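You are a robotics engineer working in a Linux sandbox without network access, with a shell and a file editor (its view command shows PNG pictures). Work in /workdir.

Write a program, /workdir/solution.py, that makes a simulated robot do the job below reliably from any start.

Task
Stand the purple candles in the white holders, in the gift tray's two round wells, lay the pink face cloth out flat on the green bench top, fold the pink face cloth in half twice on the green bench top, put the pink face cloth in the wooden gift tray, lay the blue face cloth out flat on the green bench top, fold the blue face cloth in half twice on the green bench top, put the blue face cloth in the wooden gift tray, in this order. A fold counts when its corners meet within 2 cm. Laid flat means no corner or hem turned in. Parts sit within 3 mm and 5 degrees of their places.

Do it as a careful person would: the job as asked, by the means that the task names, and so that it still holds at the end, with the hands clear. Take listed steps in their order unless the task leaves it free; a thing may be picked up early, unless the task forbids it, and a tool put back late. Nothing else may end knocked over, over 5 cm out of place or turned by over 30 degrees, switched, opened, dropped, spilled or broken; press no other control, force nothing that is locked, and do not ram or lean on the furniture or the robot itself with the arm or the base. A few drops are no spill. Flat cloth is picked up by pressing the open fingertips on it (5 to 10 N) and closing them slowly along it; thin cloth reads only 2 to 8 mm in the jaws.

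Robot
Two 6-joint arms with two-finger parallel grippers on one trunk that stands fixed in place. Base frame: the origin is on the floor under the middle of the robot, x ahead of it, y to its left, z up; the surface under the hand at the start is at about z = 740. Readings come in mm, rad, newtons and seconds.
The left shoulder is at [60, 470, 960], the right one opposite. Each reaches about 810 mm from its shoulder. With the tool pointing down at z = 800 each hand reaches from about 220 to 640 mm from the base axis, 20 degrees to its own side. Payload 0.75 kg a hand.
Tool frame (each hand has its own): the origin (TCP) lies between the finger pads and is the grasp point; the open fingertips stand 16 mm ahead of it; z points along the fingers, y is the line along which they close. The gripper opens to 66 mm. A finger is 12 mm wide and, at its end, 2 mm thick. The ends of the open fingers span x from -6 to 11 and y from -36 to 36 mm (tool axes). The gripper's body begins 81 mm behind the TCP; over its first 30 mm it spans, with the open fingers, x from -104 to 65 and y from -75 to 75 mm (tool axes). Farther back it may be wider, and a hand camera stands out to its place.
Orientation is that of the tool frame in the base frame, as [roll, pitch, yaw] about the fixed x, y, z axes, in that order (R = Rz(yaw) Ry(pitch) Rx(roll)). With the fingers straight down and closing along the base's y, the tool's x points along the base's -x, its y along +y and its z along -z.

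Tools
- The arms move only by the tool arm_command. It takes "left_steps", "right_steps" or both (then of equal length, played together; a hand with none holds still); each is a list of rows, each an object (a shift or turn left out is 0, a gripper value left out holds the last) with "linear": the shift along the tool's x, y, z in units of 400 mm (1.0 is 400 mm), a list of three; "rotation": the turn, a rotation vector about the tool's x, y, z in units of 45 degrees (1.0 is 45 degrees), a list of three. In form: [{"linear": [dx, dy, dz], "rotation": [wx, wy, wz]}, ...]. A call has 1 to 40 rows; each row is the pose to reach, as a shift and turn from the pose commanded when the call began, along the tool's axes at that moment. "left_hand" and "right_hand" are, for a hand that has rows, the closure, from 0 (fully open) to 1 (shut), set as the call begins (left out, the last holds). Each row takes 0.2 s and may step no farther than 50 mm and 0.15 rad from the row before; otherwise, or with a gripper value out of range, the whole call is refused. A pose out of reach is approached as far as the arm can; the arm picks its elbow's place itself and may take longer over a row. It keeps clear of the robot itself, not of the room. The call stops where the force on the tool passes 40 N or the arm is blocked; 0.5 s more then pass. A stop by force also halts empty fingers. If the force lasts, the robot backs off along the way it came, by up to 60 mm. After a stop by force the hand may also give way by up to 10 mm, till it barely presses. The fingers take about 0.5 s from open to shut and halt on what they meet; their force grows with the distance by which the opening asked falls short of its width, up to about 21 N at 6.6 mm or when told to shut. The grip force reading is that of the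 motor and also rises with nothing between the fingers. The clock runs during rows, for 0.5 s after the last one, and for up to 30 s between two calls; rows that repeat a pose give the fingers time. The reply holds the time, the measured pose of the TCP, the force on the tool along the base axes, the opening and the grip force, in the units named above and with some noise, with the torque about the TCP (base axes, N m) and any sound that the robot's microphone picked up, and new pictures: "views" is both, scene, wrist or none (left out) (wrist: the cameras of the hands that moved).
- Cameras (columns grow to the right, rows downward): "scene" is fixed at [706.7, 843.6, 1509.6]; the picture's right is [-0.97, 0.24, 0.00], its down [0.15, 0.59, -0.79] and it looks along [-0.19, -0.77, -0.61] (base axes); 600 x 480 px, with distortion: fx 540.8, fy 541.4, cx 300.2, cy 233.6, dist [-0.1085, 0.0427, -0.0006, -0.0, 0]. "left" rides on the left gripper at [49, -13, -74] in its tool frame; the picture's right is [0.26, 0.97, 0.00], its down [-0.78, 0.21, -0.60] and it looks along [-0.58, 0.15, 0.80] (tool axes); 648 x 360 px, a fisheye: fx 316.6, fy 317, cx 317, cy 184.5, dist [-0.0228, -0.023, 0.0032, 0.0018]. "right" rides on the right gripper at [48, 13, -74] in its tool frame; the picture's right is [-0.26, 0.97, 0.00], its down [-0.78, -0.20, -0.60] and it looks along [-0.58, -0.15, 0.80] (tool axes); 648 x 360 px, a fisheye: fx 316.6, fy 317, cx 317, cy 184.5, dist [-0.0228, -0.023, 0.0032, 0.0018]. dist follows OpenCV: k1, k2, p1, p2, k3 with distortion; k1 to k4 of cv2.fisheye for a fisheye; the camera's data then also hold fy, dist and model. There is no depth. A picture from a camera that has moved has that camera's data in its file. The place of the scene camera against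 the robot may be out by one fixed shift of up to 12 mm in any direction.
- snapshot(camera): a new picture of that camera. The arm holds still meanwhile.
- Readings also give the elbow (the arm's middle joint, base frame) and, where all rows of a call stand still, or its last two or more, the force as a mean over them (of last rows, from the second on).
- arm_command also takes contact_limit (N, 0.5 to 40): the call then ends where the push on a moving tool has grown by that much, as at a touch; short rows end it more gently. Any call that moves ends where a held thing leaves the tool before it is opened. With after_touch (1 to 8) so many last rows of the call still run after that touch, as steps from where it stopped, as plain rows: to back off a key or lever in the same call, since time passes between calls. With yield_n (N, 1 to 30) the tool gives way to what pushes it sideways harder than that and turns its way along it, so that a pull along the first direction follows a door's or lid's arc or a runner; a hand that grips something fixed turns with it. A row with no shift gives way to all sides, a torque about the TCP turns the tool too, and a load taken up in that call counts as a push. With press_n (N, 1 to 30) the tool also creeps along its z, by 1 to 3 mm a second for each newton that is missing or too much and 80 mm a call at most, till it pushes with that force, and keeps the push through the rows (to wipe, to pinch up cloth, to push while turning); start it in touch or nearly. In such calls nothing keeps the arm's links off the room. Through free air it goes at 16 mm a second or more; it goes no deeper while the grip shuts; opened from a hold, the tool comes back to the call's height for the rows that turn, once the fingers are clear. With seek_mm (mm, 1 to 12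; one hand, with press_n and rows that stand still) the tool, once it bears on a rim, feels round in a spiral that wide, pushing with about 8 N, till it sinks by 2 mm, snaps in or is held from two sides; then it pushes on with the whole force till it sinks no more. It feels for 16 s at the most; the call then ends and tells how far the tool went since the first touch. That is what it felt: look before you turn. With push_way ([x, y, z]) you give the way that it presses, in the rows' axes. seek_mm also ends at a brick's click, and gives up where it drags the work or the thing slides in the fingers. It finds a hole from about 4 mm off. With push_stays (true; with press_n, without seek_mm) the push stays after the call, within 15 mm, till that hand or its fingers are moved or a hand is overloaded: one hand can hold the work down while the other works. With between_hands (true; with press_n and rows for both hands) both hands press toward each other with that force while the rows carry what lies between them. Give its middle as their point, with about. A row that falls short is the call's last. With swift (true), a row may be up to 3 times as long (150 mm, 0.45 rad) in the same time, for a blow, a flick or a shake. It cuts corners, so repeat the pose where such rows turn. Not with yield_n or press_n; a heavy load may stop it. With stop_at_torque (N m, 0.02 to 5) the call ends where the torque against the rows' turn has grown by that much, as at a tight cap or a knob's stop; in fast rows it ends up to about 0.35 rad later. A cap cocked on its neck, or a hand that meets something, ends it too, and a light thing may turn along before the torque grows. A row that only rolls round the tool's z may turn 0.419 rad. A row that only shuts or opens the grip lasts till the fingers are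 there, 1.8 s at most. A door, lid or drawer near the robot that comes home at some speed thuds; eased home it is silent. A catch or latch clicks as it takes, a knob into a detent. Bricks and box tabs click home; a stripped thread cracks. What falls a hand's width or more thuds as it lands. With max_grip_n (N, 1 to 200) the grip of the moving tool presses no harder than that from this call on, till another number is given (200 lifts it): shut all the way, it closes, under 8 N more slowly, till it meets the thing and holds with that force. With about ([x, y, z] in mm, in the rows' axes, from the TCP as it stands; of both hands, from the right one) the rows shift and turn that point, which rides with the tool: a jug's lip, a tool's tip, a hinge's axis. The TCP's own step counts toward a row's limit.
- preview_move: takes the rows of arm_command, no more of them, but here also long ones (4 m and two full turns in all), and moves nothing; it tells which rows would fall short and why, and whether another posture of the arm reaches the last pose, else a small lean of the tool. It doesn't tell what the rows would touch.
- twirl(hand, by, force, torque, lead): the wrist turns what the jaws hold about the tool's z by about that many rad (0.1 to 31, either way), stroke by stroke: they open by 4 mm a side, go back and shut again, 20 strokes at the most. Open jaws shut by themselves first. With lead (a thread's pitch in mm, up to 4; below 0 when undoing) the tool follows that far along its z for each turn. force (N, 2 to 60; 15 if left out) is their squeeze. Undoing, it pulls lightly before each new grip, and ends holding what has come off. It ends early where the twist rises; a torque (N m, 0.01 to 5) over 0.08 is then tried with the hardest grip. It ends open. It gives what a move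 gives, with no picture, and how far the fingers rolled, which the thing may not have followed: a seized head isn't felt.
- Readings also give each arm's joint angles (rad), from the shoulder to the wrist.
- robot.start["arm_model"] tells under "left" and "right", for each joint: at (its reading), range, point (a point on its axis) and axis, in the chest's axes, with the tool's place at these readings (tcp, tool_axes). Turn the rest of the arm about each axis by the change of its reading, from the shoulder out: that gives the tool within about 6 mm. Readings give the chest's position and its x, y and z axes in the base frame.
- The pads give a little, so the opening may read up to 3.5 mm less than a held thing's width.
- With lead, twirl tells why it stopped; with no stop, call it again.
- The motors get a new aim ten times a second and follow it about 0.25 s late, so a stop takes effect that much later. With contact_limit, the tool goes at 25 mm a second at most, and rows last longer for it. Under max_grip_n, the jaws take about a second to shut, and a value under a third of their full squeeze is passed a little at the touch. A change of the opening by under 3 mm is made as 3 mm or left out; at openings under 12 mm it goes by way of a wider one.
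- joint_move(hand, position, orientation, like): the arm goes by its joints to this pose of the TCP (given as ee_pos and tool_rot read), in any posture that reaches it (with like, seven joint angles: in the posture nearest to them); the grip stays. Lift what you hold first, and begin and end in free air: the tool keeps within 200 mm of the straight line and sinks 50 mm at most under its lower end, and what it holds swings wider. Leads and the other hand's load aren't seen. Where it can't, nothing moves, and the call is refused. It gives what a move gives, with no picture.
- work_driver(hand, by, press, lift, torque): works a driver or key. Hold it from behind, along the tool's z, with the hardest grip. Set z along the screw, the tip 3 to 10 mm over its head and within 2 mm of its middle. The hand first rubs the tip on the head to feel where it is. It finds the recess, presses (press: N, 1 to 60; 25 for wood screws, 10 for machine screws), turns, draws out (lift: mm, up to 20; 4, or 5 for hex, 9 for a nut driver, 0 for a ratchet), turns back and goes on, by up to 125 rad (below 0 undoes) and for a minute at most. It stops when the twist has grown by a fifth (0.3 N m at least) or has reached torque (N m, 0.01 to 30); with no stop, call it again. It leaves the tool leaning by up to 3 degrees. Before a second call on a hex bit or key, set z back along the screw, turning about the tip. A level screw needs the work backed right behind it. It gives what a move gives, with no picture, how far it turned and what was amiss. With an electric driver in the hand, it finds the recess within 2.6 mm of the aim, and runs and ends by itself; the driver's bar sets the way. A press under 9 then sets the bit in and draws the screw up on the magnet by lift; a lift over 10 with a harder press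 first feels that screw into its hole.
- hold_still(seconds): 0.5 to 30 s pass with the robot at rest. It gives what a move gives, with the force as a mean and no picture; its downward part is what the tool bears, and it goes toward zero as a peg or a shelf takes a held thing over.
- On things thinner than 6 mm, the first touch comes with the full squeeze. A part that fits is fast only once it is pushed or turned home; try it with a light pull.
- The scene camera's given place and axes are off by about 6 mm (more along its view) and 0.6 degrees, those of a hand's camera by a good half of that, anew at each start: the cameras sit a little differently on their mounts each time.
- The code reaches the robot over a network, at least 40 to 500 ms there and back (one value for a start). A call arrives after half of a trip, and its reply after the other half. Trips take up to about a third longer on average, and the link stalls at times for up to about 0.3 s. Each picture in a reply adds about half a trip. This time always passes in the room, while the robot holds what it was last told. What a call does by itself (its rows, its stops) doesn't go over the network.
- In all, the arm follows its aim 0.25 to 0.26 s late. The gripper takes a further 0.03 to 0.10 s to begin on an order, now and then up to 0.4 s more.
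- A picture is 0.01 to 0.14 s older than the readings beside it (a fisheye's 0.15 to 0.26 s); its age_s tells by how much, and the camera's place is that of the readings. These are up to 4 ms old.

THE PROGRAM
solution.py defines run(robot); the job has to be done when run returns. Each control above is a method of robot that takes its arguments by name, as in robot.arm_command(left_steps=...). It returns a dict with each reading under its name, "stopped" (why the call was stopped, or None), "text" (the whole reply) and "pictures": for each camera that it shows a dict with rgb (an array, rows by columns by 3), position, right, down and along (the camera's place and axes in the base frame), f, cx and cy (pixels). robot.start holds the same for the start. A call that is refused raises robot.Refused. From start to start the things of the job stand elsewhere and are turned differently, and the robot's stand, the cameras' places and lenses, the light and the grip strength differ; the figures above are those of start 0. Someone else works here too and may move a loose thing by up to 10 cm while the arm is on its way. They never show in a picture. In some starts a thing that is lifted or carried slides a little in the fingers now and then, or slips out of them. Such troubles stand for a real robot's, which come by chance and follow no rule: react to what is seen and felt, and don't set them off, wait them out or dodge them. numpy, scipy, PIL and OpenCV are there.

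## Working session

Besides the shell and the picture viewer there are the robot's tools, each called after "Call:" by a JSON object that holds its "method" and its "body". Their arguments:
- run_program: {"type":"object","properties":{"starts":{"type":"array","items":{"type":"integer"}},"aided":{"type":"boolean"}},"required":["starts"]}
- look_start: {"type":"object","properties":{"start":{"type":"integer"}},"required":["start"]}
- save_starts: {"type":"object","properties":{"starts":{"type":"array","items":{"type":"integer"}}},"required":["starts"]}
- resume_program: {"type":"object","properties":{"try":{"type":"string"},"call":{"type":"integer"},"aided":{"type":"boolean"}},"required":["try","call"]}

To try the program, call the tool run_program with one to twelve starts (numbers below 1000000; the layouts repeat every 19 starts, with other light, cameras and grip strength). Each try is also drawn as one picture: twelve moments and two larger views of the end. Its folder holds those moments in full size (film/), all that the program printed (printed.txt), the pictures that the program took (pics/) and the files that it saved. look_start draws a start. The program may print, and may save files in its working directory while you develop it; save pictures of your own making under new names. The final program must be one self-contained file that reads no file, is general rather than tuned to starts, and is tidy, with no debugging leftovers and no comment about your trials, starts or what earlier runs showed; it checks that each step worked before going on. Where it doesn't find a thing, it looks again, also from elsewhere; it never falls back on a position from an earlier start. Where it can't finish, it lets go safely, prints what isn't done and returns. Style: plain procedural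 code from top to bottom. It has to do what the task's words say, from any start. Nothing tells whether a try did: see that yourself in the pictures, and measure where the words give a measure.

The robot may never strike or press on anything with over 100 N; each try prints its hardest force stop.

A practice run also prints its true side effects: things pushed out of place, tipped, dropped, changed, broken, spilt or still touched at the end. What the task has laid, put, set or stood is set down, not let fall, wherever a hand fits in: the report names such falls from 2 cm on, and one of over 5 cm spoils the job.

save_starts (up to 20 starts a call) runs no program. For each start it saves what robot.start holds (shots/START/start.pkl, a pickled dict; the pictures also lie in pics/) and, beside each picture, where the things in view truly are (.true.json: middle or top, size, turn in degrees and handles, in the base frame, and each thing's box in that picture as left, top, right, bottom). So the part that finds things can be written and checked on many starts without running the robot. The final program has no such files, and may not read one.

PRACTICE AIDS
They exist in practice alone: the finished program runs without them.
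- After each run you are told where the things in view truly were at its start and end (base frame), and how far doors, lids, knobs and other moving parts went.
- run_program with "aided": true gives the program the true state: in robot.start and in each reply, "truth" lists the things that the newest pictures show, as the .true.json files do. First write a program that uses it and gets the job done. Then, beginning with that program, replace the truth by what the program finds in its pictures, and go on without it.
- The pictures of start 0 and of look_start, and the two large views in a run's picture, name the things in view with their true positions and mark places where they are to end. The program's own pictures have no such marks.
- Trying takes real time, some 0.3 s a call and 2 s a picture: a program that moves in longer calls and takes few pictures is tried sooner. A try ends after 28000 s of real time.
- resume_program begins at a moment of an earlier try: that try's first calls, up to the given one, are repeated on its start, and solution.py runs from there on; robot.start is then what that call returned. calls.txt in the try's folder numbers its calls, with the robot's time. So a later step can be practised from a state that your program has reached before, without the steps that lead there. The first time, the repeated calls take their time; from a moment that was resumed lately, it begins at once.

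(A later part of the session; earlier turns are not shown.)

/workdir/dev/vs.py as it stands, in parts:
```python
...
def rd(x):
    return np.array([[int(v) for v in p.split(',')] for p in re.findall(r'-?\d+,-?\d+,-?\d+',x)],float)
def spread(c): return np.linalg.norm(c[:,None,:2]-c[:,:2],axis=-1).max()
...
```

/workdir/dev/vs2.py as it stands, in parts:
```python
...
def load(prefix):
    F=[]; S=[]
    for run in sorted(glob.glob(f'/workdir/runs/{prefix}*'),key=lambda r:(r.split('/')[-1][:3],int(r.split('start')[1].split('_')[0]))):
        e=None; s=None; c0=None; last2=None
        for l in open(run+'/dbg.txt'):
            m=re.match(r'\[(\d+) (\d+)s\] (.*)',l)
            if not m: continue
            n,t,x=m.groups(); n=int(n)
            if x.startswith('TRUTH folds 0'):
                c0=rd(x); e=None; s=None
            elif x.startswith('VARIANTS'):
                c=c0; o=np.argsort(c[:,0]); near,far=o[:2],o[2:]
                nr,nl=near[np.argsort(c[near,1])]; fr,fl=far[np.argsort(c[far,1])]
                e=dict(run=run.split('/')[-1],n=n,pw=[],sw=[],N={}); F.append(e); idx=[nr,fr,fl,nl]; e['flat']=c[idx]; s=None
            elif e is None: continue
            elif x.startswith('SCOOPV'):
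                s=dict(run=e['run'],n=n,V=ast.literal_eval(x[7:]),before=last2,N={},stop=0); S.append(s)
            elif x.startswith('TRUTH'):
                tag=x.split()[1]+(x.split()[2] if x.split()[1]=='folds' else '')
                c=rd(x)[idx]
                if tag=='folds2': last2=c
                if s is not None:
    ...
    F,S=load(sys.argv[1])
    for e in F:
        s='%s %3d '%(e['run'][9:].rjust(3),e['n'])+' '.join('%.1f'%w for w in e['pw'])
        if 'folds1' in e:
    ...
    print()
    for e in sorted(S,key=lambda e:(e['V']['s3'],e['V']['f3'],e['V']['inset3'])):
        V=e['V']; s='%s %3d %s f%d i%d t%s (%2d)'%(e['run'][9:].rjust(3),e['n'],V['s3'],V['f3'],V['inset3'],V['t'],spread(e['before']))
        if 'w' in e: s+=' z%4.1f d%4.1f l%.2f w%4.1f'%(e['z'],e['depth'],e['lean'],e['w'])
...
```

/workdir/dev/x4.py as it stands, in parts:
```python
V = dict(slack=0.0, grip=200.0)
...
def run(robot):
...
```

```bash
cd /workdir; cat src/p3_parts.py
```

```text
# ---------------------------------------------------------------- getting to know the bench

def look_at_tray(hand, pose):
    """Calibrate a hand and its camera on the tray, seen from a pose; False if the tray doesn't fit the picture."""
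    reply = go(hand, raised(hand, 130.0), pose, grip=OPEN, rest=2, views='wrist')
    calibrate_mount(hand, picture(hand, reply))
    motion, count = align_tray(picture(hand, reply), rig[hand]['pose'][:3], np.array([0.06, 0.06, 0.08, 12.0, 12.0, 5.0]))
    dbg('look_at_tray', hand, count, np.degrees(motion[:3]), motion[3:], rig[hand]['mount'])
    if count < 80:
        return False
    correct_hand(hand, motion)
    return True


def tray_viewpoint(hand, attempt):
    if hand == 'right':
        tip = from_tray([-TRAY_HALF[0] + 10.0 * attempt, 0.0, 160.0 + 35.0 * attempt])
        return pose_at(hand, tip, world['tray'][2])
    outward = heading(arm_bearing(hand, world['tray']))
    poses = (pose_at(hand, at_height(world['tray'][:2] - back * outward, 190.0 + 35.0 * attempt),
                     bearing(outward), 0.45 * outward) for back in range(260, 900, 20))
    return next(pose for pose in poses if in_reach(hand, pose))


def survey():
    """Find the bench and the tray, and bring both hands and the scene camera into one frame."""
    world['filled'] = [None, None]
    balance_colours()
    for attempt in itertools.count():
        reply = park(views='scene')
        if find_bench(picture('scene', reply)) and find_tray(picture('scene', reply)):
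            break
        if attempt == 2:
            raise GiveUp('the green bench or the tray is not in view')
    world['eye'] = picture('scene', reply)['position']
    for hand in ('left', 'right'):
        if not any(look_at_tray(hand, tray_viewpoint(hand, attempt)) for attempt in range(3)):
            raise GiveUp('the %s camera does not find the tray' % hand)
        if hand == 'left':
            park([hand])
    low_view = pose_at('right', from_tray([WELLS[0, 0], 0.0, 75.0]), world['tray'][2])
    sight_on_tray('right', go('right', low_view, speed=120.0, rest=2, views='wrist'), [])
    common = np.r_[(rig['left']['shift'] + rig['right']['shift'])[:2] / 2, 0.0]
    rig['scene_shift'] -= common
    world['tray'] -= common
    world['bench'] -= common[:2]
    for hand in HANDS:
        rig[hand]['shift'] -= common
        update_pose(hand)


# ---------------------------------------------------------------- holders and candles

def look_for_parts():
    """The loose holders and candles, and everything on the bench that a hand or a carried part must clear."""
    pic = picture('scene', park(views='scene'))
    find_tray(pic)
    world['parts'] = [(kind, place) for kind in PARTS for place in find_parts(pic, kind, *world['bench'])]
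    points = grid(*world['bench'], 10.0)
    cloth = np.maximum(colour(pic, 'pink'), colour(pic, 'blue'))
    heaps = np.minimum(plan_view(pic, cloth, points, 5.0), plan_view(pic, cloth, points, 25.0)) > 0.5
    world['heaps'] = points[heaps & on_bench(points, 25.0)]
    dbg('parts', [(k, p) for k, p in world['parts']])


def obstacles(apart_from):
    """Rows of x, y, radius and height for what stands on the bench, but for the part at the given place."""
    rows = [[*place, PARTS[kind]['radius'], PARTS[kind]['height'] + 7.0]
            for kind, place in world['parts'] if length(place - apart_from) > 30.0]
    rows += [[*place, 7.0, 50.0] for place in world['heaps']]
    rows += [[*place[:2], 2.0, TRAY_HEIGHT] for place in from_tray(at_height(
        grid(-TRAY_HALF, TRAY_HALF + 1.0, 20.0).reshape(-1, 2), 0.0))]
    rows += [[*from_tray(np.r_[well, 0.0])[:2], WELL_RADIUS, 56.0 if filled == 'holder' else 80.0]
             for well, filled in zip(WELLS, world['filled']) if filled]
    return np.array(rows)


def best_grasp(hand, place, others):
    """The yaw and the forward lean that reach a place with the most room for the fingers, and their cost."""
    best = (np.inf, 0.0, 0.0)
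    for swing in np.arange(-1.6, 1.61, 0.2):
        yaw = arm_bearing(hand, place) + swing
        fingers = place + np.outer([-42.0, 42.0], heading(yaw + np.pi / 2))
        room = (length(fingers[:, None] - others[:, :2]) - others[:, 2]).min()
        for lean in np.arange(0.0, 0.95 if abs(swing) < 0.9 else 0.01, 0.05):
            if all(in_reach(hand, pose_at(hand, at_height(place, h), yaw, lean * heading(yaw))) for h in (25.0, 110.0)):
                cost = 0.05 * abs(swing) + (0.5 + lean if lean else 0.0) + max(0.0, 25.0 - room) / 25.0
                best = min(best, (cost, yaw, lean))
                break
    return best


def holds(hand, kind):
    return abs(rig[hand]['width'] + 0.5 - 2 * PARTS[kind]['radius']) < 3.5


def see_held_part(hand, kind, pic, axis_spread):
    """Measure where the part sits in the fingers (tool frame)."""
    arm = rig[hand]
    spread = np.array([axis_spread, axis_spread, 1e-3, 3.0, 3.0, 3.0])
    top, axis, count = fit_part(pic, kind, arm['pose'][:3] + arm['axes'] @ arm['top'], arm['axes'] @ arm['axis'], spread)
    if count > 28:
        arm['top'], arm['axis'] = arm['axes'].T @ (top - arm['pose'][:3]), arm['axes'].T @ axis
    dbg('held', kind, count, arm['top'], np.degrees(arm['axis'][:2]), 'top', top, np.degrees(axis[:2]))


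def pick_part(hand, kind, place, yaw, lean):
    """Close in on a part by the hand's camera, grip it near its top and lift it; False if it isn't held."""
    arm, part = rig[hand], PARTS[kind]

    def over(height):
        return pose_at(hand, at_height(place, height), yaw, lean * heading(yaw))

    go(hand, raised(hand, 115.0), over(115.0), grip=OPEN)
    for search in (45.0, 20.0, 20.0):
        pic = picture(hand, go(hand, over(92.0), speed=120.0, rest=2, views='wrist'))
        seen = find_parts(pic, kind, place - search, place + search, 1.0)
        if not seen:
            return False
        top, _, count = fit_part(pic, kind, at_height(seen[0], part['height']), UP, np.array([0.01, 0.01, 1e-3, 4, 4, 3]))
        dbg('pick', hand, kind, 'expected', place, 'seen', seen[0], top, count)
        place = top[:2]
        if not in_reach(hand, shifted(over(part['height']), np.r_[-12.0 * heading(arm_bearing(hand, place)), 0.0])):
            return False
        if length(place - tip_of(arm['pose'])[:2]) < 10.0:
            break
    height = top[2] - TABLE
    go(hand, over(height + 14.0), speed=100.0)
    go(hand, over(height - part['grip']), speed=80.0)
    if length(tip_of(arm['pose']) - at_height(place, height - part['grip'])) > 2.5:
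        go(hand, over(height - part['grip']))
    stay([hand], 3, grip=0.0)
    if not holds(hand, kind):
        stay([hand], 2, grip=OPEN)
        return False
    arm['top'] = arm['axes'].T @ (top - arm['pose'][:3]) * [1, 0, 1]
    arm['axis'] = unit(arm['axes'].T @ UP * [1, 0, 1])
    reply = go(hand, shifted(arm['pose'], UP * 22.0), speed=120.0, rest=1, views='wrist')
    if holds(hand, kind):
        see_held_part(hand, kind, picture(hand, reply), 0.02)
    return holds(hand, kind)


def pose_for_foot(hand, kind, foot, yaw):
    """The pose that has the held part upright with the middle of its foot at a point."""
    arm = rig[hand]
    pose = pose_at(hand, foot, yaw)
    axis = tool_axes(pose) @ arm['axis']
    pose[4:] = unit(axis[:2]) * np.arccos(min(1.0, axis[2]))
    pose[:3] = foot - tool_axes(pose) @ (arm['top'] - PARTS[kind]['height'] * arm['axis'])
    return pose


def foot_of(hand, kind):
    arm = rig[hand]
    return arm['pose'][:3] + arm['axes'] @ (arm['top'] - PARTS[kind]['height'] * arm['axis'])


def carry_part(hand, kind, goal, yaw):
    """Carry the held part over what lies in its way to a point."""
    start = foot_of(hand, kind)
    others = obstacles(start[:2])
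    gaps = length(np.linspace(start[:2], goal[:2], 30)[:, None] - others[:, :2]).min(axis=0) - others[:, 2]
    height = max(others[gaps < 55.0, 3].max(initial=0.0) + 16.0, 25.0, goal[2] - TABLE)
    go(hand, pose_for_foot(hand, kind, at_height(start[:2], height), rig[hand]['pose'][3]), speed=120.0)
    if holds(hand, kind):
        go(hand, pose_for_foot(hand, kind, at_height(goal[:2], height), yaw), speed=160.0)
    return holds(hand, kind)


def let_go_of_part(hand):
    stay([hand], 2, grip=OPEN)
    return go(hand, shifted(rig[hand]['pose'], UP * 55.0), speed=150.0, rest=2, views='wrist')


def set_part_down(hand, kind, place, yaw):
    if carry_part(hand, kind, at_height(place, 25.0), yaw):
        go(hand, pose_for_foot(hand, kind, at_height(place, 10.0), yaw), speed=100.0)
        go(hand, pose_for_foot(hand, kind, at_height(place, -9.0), yaw), speed=20.0, contact_limit=7.0)
        let_go_of_part(hand)


def free_place(hand, origin, lean):
    """A place with room around it that this hand reaches at its lean, and the right hand upright."""
    others, best = obstacles(origin), (-np.inf, None)
    for place in grid(*world['bench'], 15.0).reshape(-1, 2):
        yaw = arm_bearing(hand, place)
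        if (on_bench(place, 55.0) and in_reach('right', pose_at('right', at_height(place, 160.0), 0.0))
                and in_reach(hand, pose_at(hand, at_height(place, 130.0), yaw, lean * heading(yaw)))):
            room = (length(place - others[:, :2]) - others[:, 2]).min()
            best = max(best, (min(room, 75.0) - 0.02 * length(place - origin), place), key=lambda entry: entry[0])
    return best[1] if best[0] > 32.0 else None


def covered_by(pic, cylinders):
    """The pixels covered by upright cylinders, each given by its foot, radius and height."""
    mask = np.zeros(pic['dark'].shape, np.uint8)
    for foot, radius, height in cylinders:
        rings = np.concatenate([circle_edges(foot + UP * z, radius, 24)[:, 0] for z in (0.0, height)])
        cv2.fillConvexPoly(mask, cv2.convexHull(project(pic, rings).astype(np.int32)), 1)
    return mask > 0


def filled_wells():
    return [(from_tray(np.r_[well, BLOCK_HEIGHT]), WELL_RADIUS, 30.0 if filled == 'holder' else 50.0)
            for well, filled in zip(WELLS, world['filled']) if filled]


def sight_on_tray(hand, reply, cylinders):
    """Correct the hand's pose by the tray in its picture; False if the tray isn't where it was."""
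    pic, spread = picture(hand, reply), np.array([0.01, 0.01, 0.015, 5.0, 5.0, 2.5])
    motion, count = align_tray(pic, rig[hand]['pose'][:3], spread, covered_by(pic, cylinders + filled_wells()))
    dbg('quiet sight', count, np.degrees(motion[:3]), motion[3:])
    found = count >= 30 and length(motion[3:]) < 14.0
    if found:
        correct_hand(hand, motion)
    return found


def sight_on_mouth(hand, kind, reply, mouth):
    """Measure the held part and the rim that it has to pass in one picture; None if the rim doesn't show."""
    see_held_part(hand, kind, picture(hand, reply), 0.015)
    held = [(foot_of(hand, kind), PARTS[kind]['radius'], PARTS[kind]['height'])]
    sight_on_tray(hand, reply, held)
    pic, held = picture(hand, reply), [(foot_of(hand, kind), PARTS[kind]['radius'] - 0.5, PARTS[kind]['height'])]
    radii = [WELL_RADIUS] if kind == 'holder' else [HOLDER_BORE, PARTS['holder']['radius'] - 0.2]
    edges = np.concatenate([circle_edges(mouth, radius, 140 // len(radii)) for radius in radii])
    fits = [fit_edges(pic, edges, mouth, np.array([1e-3, 1e-3, 1e-3, 2.0, 2.0, 1e-3]), widths, hidden=covered_by(pic, held))
            for widths in ((3, 2, 2), (9, 5, 3, 2))]
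    motion, count = max(fits, key=lambda fit: fit[1])
    dbg('mouth', [f[1] for f in fits], motion[3:], 'foot', foot_of(hand, kind) - mouth - motion[3:])
    return mouth + motion[3:] if count >= 14 else None


def seat_part(hand, kind, well):
    """Lower the held part into a well, or into the holder in it, till it is just over the floor there."""
    floor = TRAY_FLOOR if kind == 'holder' else TRAY_FLOOR + HOLDER_FLOOR
    rim = BLOCK_HEIGHT if kind == 'holder' else TRAY_FLOOR + PARTS['holder']['height']
    depth = min(rim - floor, PARTS[kind]['height'] - PARTS[kind]['grip'] - 2.0)
    mouth, yaw = from_tray(np.r_[well, rim]), world['tray'][2]

    def lower_to(gap, **options):
        return go(hand, pose_for_foot(hand, kind, mouth + UP * gap, yaw), **options)

    if not carry_part(hand, kind, mouth + UP * 22.0, yaw):
        return False
    for _ in range(4):
        sighted = False
        for gap in (16.0, 9.0):
            reply = lower_to(gap, speed=80.0, rest=2, views='wrist')
            if not holds(hand, kind):
                return False
            seen = sight_on_mouth(hand, kind, reply, mouth)
            if seen is not None:
                mouth, sighted = seen, True
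        if not sighted:
            return False
        for _ in range(4):
            lower_to(3.5)
            dbg('foot', foot_of(hand, kind) - mouth)
            if length((foot_of(hand, kind) - mouth)[:2]) < 1.1:
                break
        reply = lower_to(-7.0, speed=25.0, rest=1, contact_limit=6.0, views='wrist')
        see_held_part(hand, kind, picture(hand, reply), 0.04)
        dbg('in', foot_of(hand, kind) - mouth)
        if foot_of(hand, kind)[2] < mouth[2] - 3.5:
            lower_to(2.0 - depth, speed=50.0)
            dbg('down', foot_of(hand, kind) - mouth)
            if foot_of(hand, kind)[2] < mouth[2] + 9.0 - depth:
                return True
        go(hand, shifted(rig[hand]['pose'], UP * (mouth[2] + 22.0 - foot_of(hand, kind)[2])), speed=120.0)
    return False


def shows_seated(hand, kind, well, reply):
    """Whether the hand's picture shows the part upright at its full depth."""
    foot = from_tray(np.r_[well, TRAY_FLOOR if kind == 'holder' else TRAY_FLOOR + HOLDER_FLOOR])
    radius, height = PARTS[kind]['radius'], PARTS[kind]['height']
    sight_on_tray(hand, reply, [(foot + UP * 19.0, WELL_RADIUS, height - 19.0)])
    pic, top = picture(hand, reply), foot + UP * height
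    if kind == 'candle':
        rim = PARTS['holder']['height'] - HOLDER_FLOOR
        expected = covered_by(pic, [(foot + UP * rim, radius, height - rim)]) & ~pic['dark']
        seen = (colour(pic, 'purple') > 0) & covered_by(pic, [(foot + UP * rim, 1.6 * radius, height - 15.0)])
        dbg('seated', kind, (expected & seen).sum() / max(1, (expected | seen).sum()))
        return (expected & seen).sum() > 0.55 * (expected | seen).sum()
    motion, count = fit_edges(pic, part_edges(kind, top, UP, pic['position'])[:-32], top,
                              np.array([0.05, 0.05, 1e-3, 3.0, 3.0, 3.0]), (10, 6, 3, 2))
    dbg('seated', kind, count, np.degrees(motion[:3]), motion[3:])
    return count > 18 and length(motion[3:5]) < 7.0 and abs(motion[5]) < 9.0


def leave_seated(hand, kind, well):
    """Let go of the part; whether it is then seen in its place, from near or from higher up."""
    if shows_seated(hand, kind, well, let_go_of_part(hand)):
        return True
    return shows_seated(hand, kind, well, go(hand, shifted(rig[hand]['pose'], [-15.0, 0.0, 35.0]), rest=2, views='wrist'))


def stand_part(kind, index):
    """Bring a holder into a well, or a candle into the holder there."""
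    for _ in range(8):
        look_for_parts()
        places = [place for name, place in world['parts'] if name == kind]
        if not places:
            continue
        grasps = [(best_grasp(hand, place, obstacles(place)), hand, place) for hand in HANDS for place in places]
        (_, yaw, lean), hand, place = min(grasps, key=lambda entry: entry[0][0] + 0.5 * (entry[1] == 'left')
                                          + 1e-4 * length(entry[2] - world['tray'][:2]))
        direct = hand == 'right' and lean == 0.0
        if not direct:
            lean = max(lean, 0.25)
            stop = free_place(hand, place, lean)
        dbg('stand', kind, index, hand, place, yaw, lean)
        if not pick_part(hand, kind, place, yaw, lean):
            continue
        place = foot_of(hand, kind)[:2]
        if not direct:
            set_part_down(hand, kind, stop, arm_bearing(hand, stop))
        elif seat_part(hand, kind, WELLS[index]):
            if leave_seated(hand, kind, WELLS[index]):
                world['filled'][index] = kind
                return
        elif holds(hand, kind):
            set_part_down(hand, kind, place, yaw)
    raise GiveUp('a %s could not be stood in its place' % kind)


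def stand_candles():
    far_first = np.argsort([from_tray(np.r_[well, 0.0])[1] for well in WELLS])
    for kind in ('holder', 'candle'):
        for index in far_first:
            stand_part(kind, index)
```

```bash
cd /workdir; cat runs/037_start30/dbg.txt | cut -c1-160 | sed -n '90,260p' | grep -v "quiet holder\|quiet candle\|parts \[" | head -120; cat dev/show.py; python3 dev/show.py 037_start30 3 520 7s 16r 17r 20r 22r 23r 58r 59r 47s
```

```text
[69 123s] pick right holder expected [327.7 -22.6] seen [328.7 -19.6] [327.1 -21.3 793.7] 74
[74 129s] held holder 57 [  1.3   0.4 -10.8] [-0.3 -0.5] top [328.  -23.3 814. ] [1.1 0.7]
[77 134s] held holder 48 [  0.4  -0.4 -10.8] [-0.5 -0.5] top [ 336.3 -329.7  824. ] [0.7 0.3]
[77 134s] quiet sight 28 [ 0.3  0.1 -0. ] [-2.  -0.6 -0.1]
[77 134s] mouth [0, 0] [0. 0. 0.] foot [-4.1 -0.8 12. ]
[78 136s] held holder 35 [  0.5  -0.8 -11.1] [-0.9 -0.7] top [ 341.2 -328.9  822.4] [ 0.5 -0.4]
[78 136s] quiet sight 28 [ 0.2  0.1 -0. ] [ 3.4 -0.6  0.7]
[78 136s] mouth [3, 4] [-0.1  0.6 -0. ] foot [ 1.1 -0.  10.4]
[82 144s] STOPPED stopped in row 4 (right hand): the force on the tool changed by as much as was asked; the commanded pose now l
[85 150s] tray [186, 191] [ 504.5 -285.4    0. ]
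[85 150s] stand holder 0 right [348.  -21.9] 1.00 0.00
[87 155s] pick right holder expected [348.  -21.9] seen [332.  -21.9] [331.7 -23.2 793.2] 72
[88 156s] pick right holder expected [331.7 -23.2] seen [332.7 -21.2] [331.3 -22.6 793.1] 72
[93 163s] held holder 46 [  0.4   0.1 -10.4] [-0.5 -1. ] top [331.2 -21.2 813.3] [1.2 0.3]
[96 168s] held holder 53 [ -0.6  -0.8 -10.8] [-1.4 -0.8] top [ 342.  -326.2  829.6] [0.5 0. ]
[96 168s] quiet sight 32 [ 0.4  0.5 -0.1] [ 4.9 -0.7  0.6]
[96 168s] mouth [6, 4] [ 0.4 -0.1  0. ] foot [-3.2  3.5 16.9]
[97 170s] held holder 56 [ -0.3  -0.4 -10.8] [-1.5 -0.6] top [ 338.7 -330.   819.7] [0.8 0.2]
[97 170s] quiet sight 27 [ 0.1 -0.  -0.1] [ 2.1 -0.3 -0.5]
[97 170s] mouth [1, 5] [-1.3 -0.5 -0. ] foot [-0.5 -0.6  7.7]
[101 177s] STOPPED stopped in row 5 (right hand): the force on the tool changed by as much as was asked; the commanded pose now l
[104 183s] tray [190, 193] [ 504.4 -285.4    0. ]
[104 183s] stand holder 0 right [352.  -21.9] 0.99 0.00
[106 188s] pick right holder expected [352.  -21.9] seen [333.  -20.9] [332.  -22.5 792.8] 62
[107 190s] pick right holder expected [332.  -22.5] seen [333.  -20.5] [331.7 -21.4 793.4] 73
[112 196s] held holder 50 [  1.8   0.5 -10.6] [-0.2 -0.4] top [331.9 -21.5 813.5] [0.8 0.5]
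[114 199s] STOPPED stopped in row 5 (right hand): the held thing left the tool; the commanded pose is now the measured one
[115 202s] tray [192, 193] [ 504.5 -285.4    0. ]
[115 202s] stand holder 0 right [ 356.  -107.9] 0.89 0.00
[117 207s] pick right holder expected [ 356.  -107.9] seen [ 337.  -105.9] [ 335.9 -107.1  791.7] 68
[118 209s] pick right holder expected [ 335.9 -107.1] seen [ 336.9 -105.1] [ 335.8 -105.8  792.5] 86
[122 214s] held holder 62 [ 3.5  0.2 -8.3] [-0.5  0. ] top [ 336.4 -106.3  810.4] [0.6 0.9]
[125 219s] held holder 60 [ 2.5 -0.5 -7.8] [-1.3  0.3] top [ 340.2 -329.7  826.4] [ 1.5 -0.2]
[125 219s] quiet sight 32 [0.1 0.  0.1] [ 0.1 -0.1 -0.2]
[125 219s] mouth [5, 6] [-0.2  0.2 -0. ] foot [-0.8 -0.6 14.6]
[126 220s] held holder 47 [ 2.4 -0.2 -8.1] [-1.2  0.4] top [ 339.9 -327.9  821. ] [0.1 0.2]
[126 220s] quiet sight 32 [-0.  -0.  -0.1] [-0.7 -0.2  0.3]
[126 220s] mouth [8, 3] [-0.3  0.4 -0. ] foot [1.  1.  8.7]
[130 227s] STOPPED stopped in row 4 (right hand): the force on the tool changed by as much as was asked; the commanded pose now l
[133 233s] tray [188, 191] [ 504.4 -285.4    0. ]
[133 233s] stand holder 0 right [ 354.  -107.9] 0.89 0.00
[135 238s] pick right holder expected [ 354.  -107.9] seen [ 335.  -105.9] [ 334.  -107.   792.2] 68
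[136 239s] pick right holder expected [ 334. -107.] seen [ 335. -105.] [ 333.8 -105.9  792.7] 80
[140 244s] held holder 57 [ 4.5  0.6 -8.9] [-0.2  0.2] top [ 332.7 -104.9  810.1] [0.1 0.8]
[143 249s] held holder 62 [ 3.4 -0.  -9. ] [-1.1  0.5] top [ 339.7 -330.   826.2] [1.2 0.1]
[143 249s] quiet sight 33 [-0.  -0.1  0.1] [-2.   0.  -0.7]
[143 249s] mouth [4, 5] [ 0.7 -0.4  0. ] foot [ 0.1 -0.6 14.9]
[144 251s] held holder 61 [ 3.5 -0.6 -8.9] [-1.   0.2] top [ 340.5 -328.   821.4] [ 0.2 -0.2]
[144 251s] quiet sight 30 [ 0.2  0.1 -0.2] [ 6.4 -0.8  0.2]
[144 251s] mouth [0, 0] [0. 0. 0.] foot [-5.8  1.9  9.1]
[148 258s] STOPPED stopped in row 5 (right hand): the force on the tool changed by as much as was asked; the commanded pose now l
[151 264s] tray [188, 190] [ 504.4 -285.4    0. ]
[151 264s] stand holder 0 right [ 354.  -107.9] 0.89 0.00
[153 268s] pick right holder expected [ 354.  -107.9] seen [ 331.  -104.9] [ 330.2 -106.7  792.3] 61
[154 270s] pick right holder expected [ 330.2 -106.7] seen [ 331.2 -104.7] [ 329.9 -105.9  792.8] 71
[158 275s] held holder 62 [ 4.2  0.5 -7.1] [-0.4  0.2] top [ 329.6 -105.3  811.1] [0.3 1. ]
[161 280s] held holder 55 [ 2.9 -0.1 -7.1] [-1.   0.2] top [ 339.6 -328.7  825.1] [ 1.2 -0.1]
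[161 280s] quiet sight 31 [ 0.1 -0.1  0.2] [-0.4  0.2 -0.8]
[161 280s] mouth [4, 7] [-0.7  1.1  0. ] foot [-0.1 -1.  13.9]
[162 282s] held holder 49 [ 3.1 -0.1 -7.5] [-0.6  0.2] top [ 339.7 -329.1  820.6] [-0.3  0.2]
[162 282s] quiet sight 31 [0.3 0.1 0.1] [ 6.6 -1.   0. ]
[162 282s] mouth [0, 0] [0. 0. 0.] foot [-6.3  0.5  8.6]
[166 288s] STOPPED stopped in row 4 (right hand): the force on the tool changed by as much as was asked; the commanded pose now l
[168 291s] Traceback (most recent call last):
  File "solution.py", line 1716, in run
    _run(_Proxy(robot))
    ~~~~^^^^^^^^^^^^^^^
  File "solution.py", line 1615, in run
    stand_candles()
    ~~~~~~~~~~~~~^^
  File "solution.py", line 963, in stand_candles
    stand_part(kind, index)
    ~~~~~~~~~~^^^^^^^^^^^^^
  File "solution.py", line 956, in stand_part
    raise GiveUp('a %s could not be stood in its place' % kind)
<run_path>.GiveUp: a holder could not be stood in its place

"""show.py cols width n[slr]...: pictures of the last run; scene pictures are cut to the cloth"""
import sys, glob, cv2, numpy as np
R=sorted(glob.glob('/workdir/runs/*'))[-1]; args=sys.argv[1:]
if not args[0].isdigit(): R='/workdir/runs/'+args.pop(0)
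cols,w=int(args[0]),int(args[1]); ims=[]
for a in args[2:]:
    cam={'s':'scene','l':'left','r':'right'}[a[-1]]; im=cv2.imread(f'{R}/n{int(a[:-1]):03d}_{cam}.png')
    if cam=='scene':
        f=cv2.GaussianBlur(im,(0,0),2).astype(float)+8; m=(f[...,2]>1.15*f[...,1])&(f[...,0]>1.02*f[...,1])&(f[...,1]>70)
        n,lab,st,ce=cv2.connectedComponentsWithStats(m.astype(np.uint8)); cx,cy=ce[1+st[1:,4].argmax()] if n>1 else (300,240)
        x=int(np.clip(cx-117,0,600-234)); y=int(np.clip(cy-65,0,480-130)); im=im[y:y+130,x:x+234]
    else: im=np.clip(255*(im/255.)**0.75,0,255).astype(np.uint8)
    im=cv2.resize(im,(w,w*360//648),interpolation=cv2.INTER_CUBIC if cam=='scene' else cv2.INTER_AREA); cv2.putText(im,a,(3,15),0,.5,(0,255,255),1); ims.append(im)
while len(ims)%cols: ims.append(ims[0]*0)
cv2.imwrite('/workdir/view/a.png',np.vstack([np.hstack(ims[k:k+cols]) for k in range(0,len(ims),cols)]))
```

View /workdir/view/a.png

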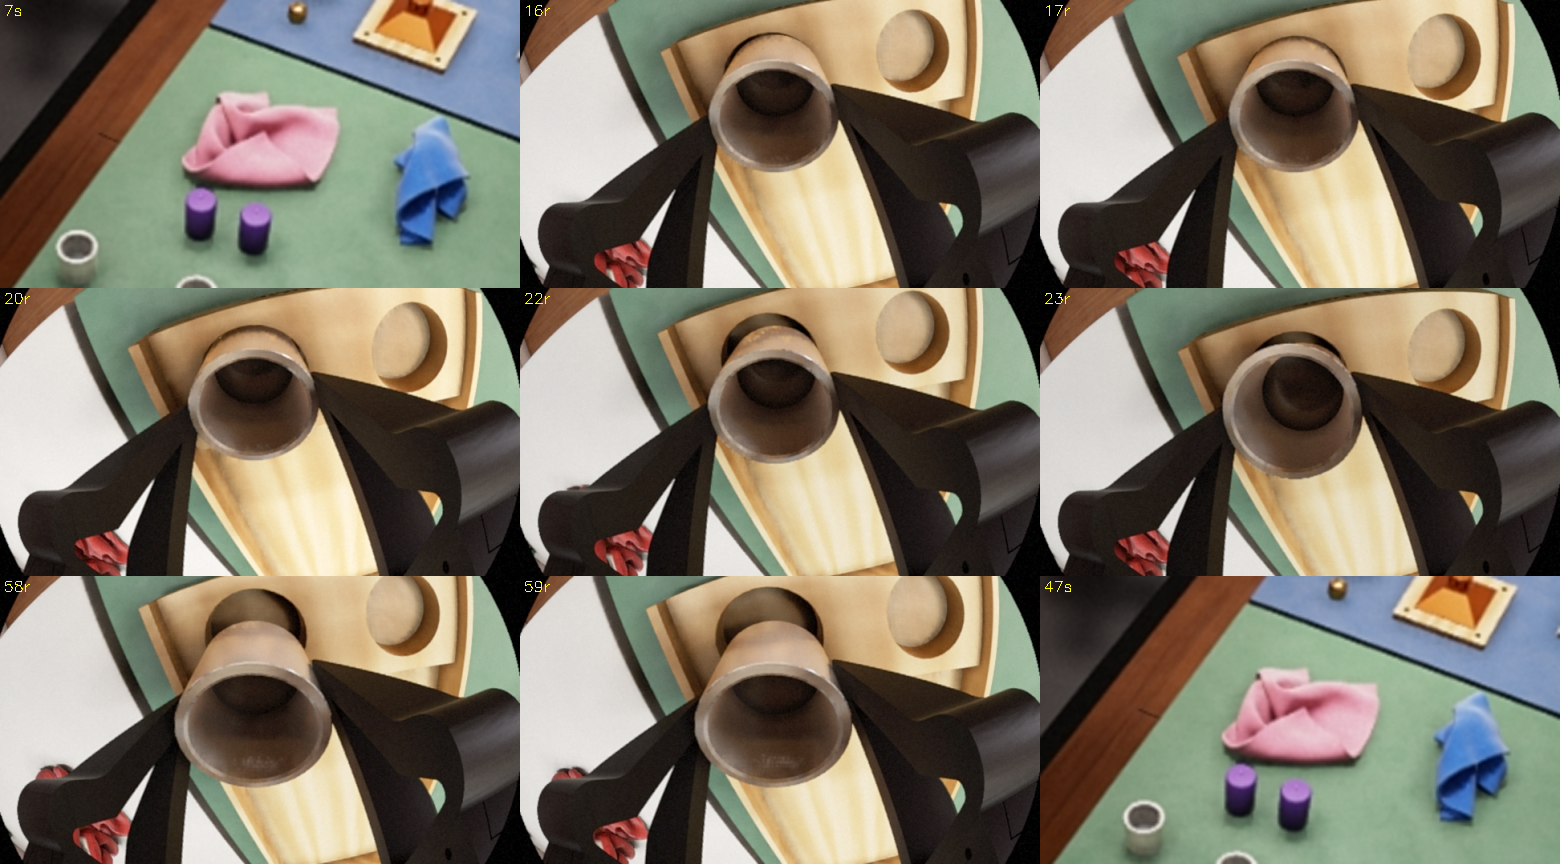

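```bash
cd /workdir/dev; python3 - <<'E'
import re
s=open('vs2.py').read()
s=s.replace("e=dict(run=run.split('/')[-1],n=n,pw=[],sw=[],N={})","e=dict(run=run.split('/')[-1],n=n,pw=[],sw=[],N={},V=ast.literal_eval(x[9:]),name=nm)")
s=s.replace("c0=rd(x); e=None; s=None","c0=rd(x); e=None; s=None; nm=x.split()[3]")
s=s.replace("s='%s %3d '%(e['run'][9:].rjust(3),e['n'])","s='%s %3d %s sl%2d '%(e['run'][9:].rjust(3),e['n'],e['name'][0],e['V'].get('slack',0))")
s=s.replace("    for e in F:\n","    for e in sorted(F,key=lambda e:e['V'].get('slack',0)):\n")
s=s.replace("key=lambda e:(e['V']['s3'],e['V']['f3'],e['V']['inset3'])","key=lambda e:(e['V']['s3'],e['V']['grip3'],e['V']['down'],e['V']['up'])")
s=s.replace("s='%s %3d %s f%d i%d t%s (%2d)'%(e['run'][9:].rjust(3),e['n'],V['s3'],V['f3'],V['inset3'],V['t'],spread(e['before']))","s='%s %3d %s g%3d d%.2f u%.2f (%2d)'%(e['run'][9:].rjust(3),e['n'],V['s3'],V['grip3'],V['down'],V['up'],spread(e['before']))")
open('vs2.py','w').write(s)
E
python3 vs2.py 037
```

```text
 22 364 b sl 5 4.4 4.0 g[31,26]  F1 L  -1, -6 R   3, -3 | w6.1  -2, -4   0, -6   3,  1 (7)
 23 153 p sl 5 3.8 3.5 g[22,25]  F1 L   5, -8 R   6, -2 | w7.0   5, -4  -2, -9  -5,  5 (14) STOP170
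 24 230 p sl 5 2.8 4.1 g[27,24]  F1 L   5, -1 R  -3,  1 | w8.6  -4,  3   1,-10  -5,  9 (19)
 26 183 p sl 5 4.3 4.0 g[24,30]  F1 L   0, -7 R   6, -7 | w6.5   4, -7  -9, -2  -9,  3 (16)
 26 345 b sl 5 4.3 3.4 g[24,23]  F1 L   2,-10 R  13, -8 | w6.1   9, -7  -2, -4  -6,  7 (20)
 29 340 b sl 5 4.1 3.7 4.4 g[24,24]  F1 L  -1, -7 R   5, -2 | w7.5   1, -4  -7, -9  -5, -2 (11)
 31 280 b sl 5 4.3 3.0 g[27,25]  F1 L  -2, -3 R   4,  4 | w7.6   0,  2  -1,-12   0,  4 (16)
 22 268 p sl10 4.0 4.2 g[25,27]  F1 L   0, -8 R   5, -3 | w7.6   0, -5  -5, -2  -2,  5 (10)
 23 318 b sl10 4.1 4.1 g[24,26]  F1 L  -1, -9 R   8, -1 | w7.8   5, -1  -4, -4  -5,  9 (14)
 24 352 b sl10 3.9 4.4 g[28,26]  F1 L   4, -6 R   0, -2 | w6.9  -1, -2   4,  6   2, 17 (19)
 25 283 b sl10 3.8 3.8 g[28,27]  F1 L -10, -5 R  -6, -2 | w5.9  -7,  4  23,-28  34,-11 (43)
 28 207 p sl10 4.2 3.8 g[22,15]  F1 L   3,-13 R   7, -5 | w8.2   7, -7  -8,-11 -13, -7 (20)
 28 326 b sl10 4.5 4.0 g[25,25]  F1 L  -8,-10 R   5, -6 | w5.1   3, -6 -16, -9 -10, -8 (19)
 31 134 p sl10 4.0 2.6 g[30,17]  F1 L  -5,-10 R   0, -2 | w7.6   1, -2  -1, 10   3, 16 (18)
 21 240 p sl15 4.1 3.2 g[25,27]  F1 L   8,-16 R   7,  1 | w8.6   7, -2  -1, -1  -4,  5 (13)
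 21 361 b sl15 4.1 3.4 g[26,29]  F1 L   3,-10 R  10, -4 | w7.0   6, -4  -2, -3  -3,  3 (11)
 25 184 p sl15 4.1 3.2 g[28,22]  F1 L   0, -1 R  -8,  8 | w7.0  -7,  8  25,-23  22, -5 (44)
 27 164 p sl15 2.6 4.1 g[25,27]  F1 L   0,-11 R   4,  2 | w5.3   5,  0   7,  1  -5, 18 (20)
 27 284 b sl15 4.1 3.6 g[25,24]  F1 L  -3,-10 R  -3,  5 | w4.8  -5,  4  -2,  3   7, 17 (18)
 29 161 p sl15 4.1 3.1 g[23,28]  F1 L   3,-14 R   6,  1 | w6.5   7, -2  -4, -4  -4,  3 (12)
 33 133 p sl15 3.9 3.9 g[25,28]  F1 L   8, -7 R  -3,  4 | w6.2  -5,  3  -9, -8 -11,  7 (15)
 33 290 b sl15 3.9 3.4 g[29,25]  F1 L  -5,-10 R   0,  0 | w6.2  -1, -2 -13, -3  -6,  0 (13)

 21 265 D g  9 d0.80 u0.10 (13) z 0.5 d37.4 l-0.20 w14.2 lw14.0 z [38, 47, 64, 75] (26) folds2(14) STOP272
 33 189 D g  9 d0.80 u0.10 (24) z 0.8 d32.5 l-0.20 w11.8 lw 9.2 z [52, 57, 60, 87] (24) folds2(25)
 22 403 D g  9 d0.80 u0.65 (13) z-1.4 d29.7 l-0.15 w13.7 lw10.4 z [55, 55, 60, 83] (23) folds2(15)
 22 389 D g  9 d1.00 u0.65 ( 7) z 0.5 d31.7 l-0.15 w14.2 lw 9.5 z [59, 68, 74, 83] (14) folds2(13) STOP397
 24 286 D g  9 d1.00 u0.65 (25) z 0.1 d31.2 l-0.20 w13.8 lw12.2 z [54, 55, 51, 78] (22) folds2(31)
 25 308 D g  9 d1.25 u0.10 (43) folds2(43)
 27 219 D g  9 d1.25 u0.10 (29) z-1.0 d31.5 l0.05 w13.2 lw11.5 z [49, 46, 52, 72] (31) folds2(41)
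 26 384 D g  9 d1.25 u0.65 (30) z-1.3 d30.5 l-0.20 w15.3 lw14.8 z [40, 58, 71, 71] (39) folds3(33)
 26 370 D g200 d0.80 u0.65 (20) z 2.0 d34.7 l-0.20 w11.9 lw11.2 z [37, 54, 60, 77] (34) folds2(30)
 23 358 D g200 d1.00 u0.10 (16) z-1.5 d33.8 l-0.15 w11.0 lw10.1 z [46, 58, 69, 90] (25) folds2(21)
 31 350 D g200 d1.00 u0.10 (23) z-0.1 d31.6 l-0.20 w 9.9 lw 9.2 z [43, 48, 51, 79] (23) folds3(27)
 27 321 D g200 d1.00 u0.65 (17) z 0.3 d34.6 l-0.10 w 7.9 lw 7.7 z [49, 60, 68, 71] (18) folds2(16)
 27 337 D g200 d1.00 u0.65 (16) z-0.8 d34.1 l-0.10 w11.0 lw10.6 z [36, 46, 63, 85] (28) folds2(16)
 29 365 D g200 d1.00 u0.65 (11) z 2.9 d30.0 l-0.20 w11.2 lw10.5 z [57, 65, 70, 85] (14) folds2(17) STOP373
 31 189 D g200 d1.00 u0.65 (34) z 0.8 d33.5 l-0.20 w10.9 lw10.2 z [47, 54, 74, 74] (47) folds3(34)
 21 310 D g200 d1.25 u0.10 (17) z-0.2 d35.4 l0.05 w 8.3 lw 7.4 z [22, 49, 56, 78] (31) folds3(111)
 23 374 D g200 d1.25 u0.10 (21) z-0.0 d33.8 l0.05 w 9.6 lw 9.3 z [34, 46, 60, 79] (33) folds2(23)
 31 159 D g200 d1.25 u0.10 (18) z 1.8 d31.3 l-0.10 w11.6 lw10.6 z [49, 56, 71, 80] (33) folds2(25)
 21 401 D g200 d1.25 u0.65 (13) z-0.3 d36.1 l-0.00 w 9.9 lw 9.5 z [31, 43, 57, 80] (32) folds2(15)
 22 307 D g200 d1.25 u0.65 (12) z-2.8 d34.5 l-0.00 w 8.7 lw 8.0 z [3, 42, 65, 76] (31) folds2(49)
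 25 209 D g200 d1.25 u0.65 (44) z 3.5 d33.8 l-0.20 w 8.1 lw 7.6 z [46, 47, 78, 75] (37) folds3(45)
 29 395 D g200 d1.25 u0.65 (22) z-0.2 d35.3 l-0.05 w 8.2 lw 7.1 z [3, 60, 60, 84] (22) folds2(98)
 33 203 D g200 d1.25 u0.65 (25) z-0.7 d33.8 l-0.15 w 8.4 lw 8.1 z [3, 47, 49, 83] (26) folds3(175)
 33 329 D g200 d1.25 u0.65 (21) z 0.4 d34.0 l-0.05 w 9.8 lw 9.0 z [52, 48, 49, 81] (24) folds2(24)
 21 432 E g  9 d0.80 u0.10 (14) z 1.1 d46.0 l-0.20 w15.7 lw15.1 z [29, 40, 42, 81] (27) folds3(17)
 26 239 E g  9 d0.80 u0.10 (19) z-0.2 d44.6 l-0.20 w13.7 lw13.1 z [39, 42, 59, 79] (34) folds2(26)
 29 379 E g  9 d0.80 u0.10 (17) z-0.6 d45.1 l-0.20 w15.0 lw13.3 z [40, 45, 43, 70] (23) folds2(22)
 33 345 E g  9 d0.80 u0.10 (24) z 0.9 d45.8 l-0.20 w14.8 lw13.4 z [54, 46, 45, 78] (29) folds2(24)
 33 359 E g  9 d0.80 u0.10 (24) z-0.1 d45.6 l-0.20 w15.7 lw14.3 z [38, 44, 42, 55] (28) folds3(25)
 28 246 E g  9 d0.80 u0.65 (28) z 1.8 d42.3 l-0.20 w15.0 lw14.7 z [58, 52, 52, 60] (24) folds2(28)
 21 296 E g  9 d1.00 u0.10 (14) z-0.2 d46.7 l-0.05 w14.8 lw13.7 z [31, 43, 44, 77] (27) folds2(17)
 24 270 E g  9 d1.00 u0.10 (20) z 0.3 d43.1 l-0.20 w17.2 lw15.8 z [37, 44, 44, 64] (28) folds2(25)
 27 233 E g  9 d1.00 u0.10 (41) z-0.6 d42.0 l-0.00 w14.6 lw14.2 z [59, 55, 58, 89] (35) folds3(44)
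 28 262 E g  9 d1.00 u0.10 (28) z-1.0 d44.6 l-0.15 w14.9 lw14.2 z [51, 45, 45, 49] (20) folds2(29) STOP269
 29 186 E g  9 d1.00 u0.10 (12) z 0.8 d45.5 l-0.10 w15.3 lw13.6 z [40, 45, 51, 81] (22) folds2(19)
 31 336 E g  9 d1.00 u0.10 (17) z-0.3 d45.4 l-0.20 w15.8 lw15.5 z [47, 56, 68, 78] (20) folds2(23) STOP342
 31 305 E g  9 d1.00 u0.65 (16) z 1.4 d45.1 l-0.20 w11.2 lw 8.9 z [44, 54, 69, 78] (19) folds2(16)
 22 293 E g  9 d1.25 u0.10 (10) z 2.8 d46.3 l0.10 w15.0 lw13.5 z [45, 50, 75, 86] (20) folds2(12) STOP299
 28 276 E g  9 d1.25 u0.10 (29) z-1.5 d43.2 l-0.05 w17.4 lw14.7 z [64, 60, 57, 61] (19) folds3(33) STOP284
 33 315 E g  9 d1.25 u0.10 (13) z 0.1 d47.1 l0.05 w14.8 lw13.4 z [35, 39, 64, 71] (23) folds2(21)
 25 312 E g  9 d1.25 u0.65 (43) folds2(43)
 24 377 E g200 d0.80 u0.10 (19) z-0.4 d46.1 l-0.20 w 8.0 lw 7.7 z [40, 50, 53, 51] (17)
 28 232 E g200 d0.80 u0.10 (20) z 6.7 d42.6 l-0.20 w 9.0 lw 8.5 z [44, 49, 45, 85] (27) folds2(28) STOP239
 23 388 E g200 d0.80 u0.65 (23) z 0.0 d46.4 l-0.20 w12.5 lw11.9 z [38, 38, 45, 81] (25) folds3(24)
 25 318 E g200 d0.80 u0.65 (43) z 0.0 d48.0 l-0.20 w 6.5 lw 6.5 z [32, 58, 40, 68] (40) folds3(50)
 26 223 E g200 d0.80 u0.65 (20) z-1.2 d49.5 l-0.20 w10.3 lw10.1 z [40, 46, 58, 81] (24) folds2(19) STOP229
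 27 351 E g200 d0.80 u0.65 (16) z-0.4 d44.3 l-0.20 w10.8 lw10.8 z [33, 33, 51, 91] (32) folds3(15)
 31 173 E g200 d0.80 u0.65 (25) z-1.4 d45.3 l-0.20 w11.9 lw11.6 z [49, 55, 71, 78] (41) folds2(34)
 27 189 E g200 d1.25 u0.10 (20) z 4.1 d40.6 l0.15 w 8.6 lw 7.2 z [54, 60, 67, 62] (15) folds2(19)
 27 203 E g200 d1.25 u0.10 (19) z 0.5 d48.7 l0.20 w 8.9 lw 8.4 z [49, 50, 66, 69] (28) folds2(29)
 27 309 E g200 d1.25 u0.10 (18) z 1.1 d44.4 l0.15 w 7.9 folds2(17) SLIP
 33 158 E g200 d1.25 u0.10 (15) z-1.5 d46.5 l0.05 w 8.7 lw 8.1 z [39, 41, 46, 67] (27) folds2(18)
 23 225 K g  9 d0.80 u0.10 (18) z 0.1 d49.3 l-0.05 w12.5 lw11.3 z [3, 41, 44, 81] (27) folds3(34)
 22 419 K g  9 d0.80 u0.65 (15) z 0.1 d49.9 l-0.20 w12.2 lw12.2 z [49, 42, 47, 90] (24) folds3(22)
 24 300 K g  9 d1.00 u0.10 (31) z 0.1 d52.7 l-0.20 w13.8 lw13.6 z [40, 38, 34, 65] (26) folds3(38)
 29 200 K g  9 d1.00 u0.10 (19) z 0.1 d50.9 l-0.10 w13.9 lw12.9 z [42, 50, 60, 84] (25) folds2(18)
 21 386 K g  9 d1.25 u0.10 (11) z 0.5 d51.0 l0.10 w13.5 lw13.1 z [42, 54, 64, 91] (14) folds2(13)
 21 417 K g  9 d1.25 u0.10 (15) z 0.4 d50.5 l0.10 w12.2 lw12.1 z [28, 40, 45, 79] (25) folds2(14)
 26 253 K g  9 d1.25 u0.10 (26) z 0.0 d50.9 l-0.10 w12.4 lw12.1 z [42, 49, 79, 85] (29) folds3(25)
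 28 366 K g  9 d1.25 u0.65 (31) z 1.0 d52.5 l-0.20 w14.6 lw14.1 z [43, 39, 37, 52] (23) folds3(28)
 33 172 K g200 d0.80 u0.10 (18) z 0.7 d49.1 l-0.20 w 8.7 lw 8.4 z [42, 47, 44, 85] (22) folds2(24)
 22 323 K g200 d0.80 u0.65 (49) z 0.1 d47.0 l-0.10 w 9.3 lw 9.1 z [27, 42, 47, 92] (40) folds3(37)
 23 193 K g200 d0.80 u0.65 (19) z 0.0 d46.3 l-0.15 w 8.7 lw 8.7 z [48, 51, 51, 78] (31) folds2(18)
 29 217 K g200 d0.80 u0.65 (18) z 0.6 d50.5 l-0.20 w10.9 lw10.5 z [40, 48, 47, 85] (26) folds2(22)
 29 232 K g200 d0.80 u0.65 (22) z-0.8 d48.2 l-0.10 w10.2 lw10.2 z [34, 46, 44, 80] (31) folds3(24)
 23 178 K g200 d1.00 u0.10 (14) z 1.0 d53.7 l-0.05 w 9.0 lw 8.7 z [37, 43, 43, 69] (27) folds2(19)
 23 210 K g200 d1.00 u0.10 (18) z-0.3 d47.6 l-0.05 w11.6 lw11.0 z [30, 37, 40, 77] (27) folds2(18)
 28 351 K g200 d1.00 u0.10 (19) z 1.4 d47.5 l-0.15 w 9.9 lw 9.1 z [48, 54, 51, 90] (22) folds2(31)
 21 279 K g200 d1.00 u0.65 (14) z-0.8 d50.9 l-0.05 w11.0 lw10.4 z [34, 45, 48, 81] (18) folds2(14)
 24 255 K g200 d1.00 u0.65 (19) z 0.8 d48.0 l-0.20 w 8.9 lw 8.6 z [50, 62, 80, 75] (21) folds2(20)
 26 208 K g200 d1.00 u0.65 (16) z-0.1 d49.1 l-0.10 w10.1 lw 9.5 z [43, 47, 71, 81] (28) folds2(20)
 31 319 K g200 d1.00 u0.65 (16) z-0.4 d54.2 l-0.10 w 8.9 lw 8.2 z [38, 46, 55, 61] (24) folds2(17)
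 23 343 K g200 d1.25 u0.10 (14) z 0.3 d49.0 l0.20 w11.3 lw10.7 z [43, 50, 59, 86] (16) folds2(16)
```

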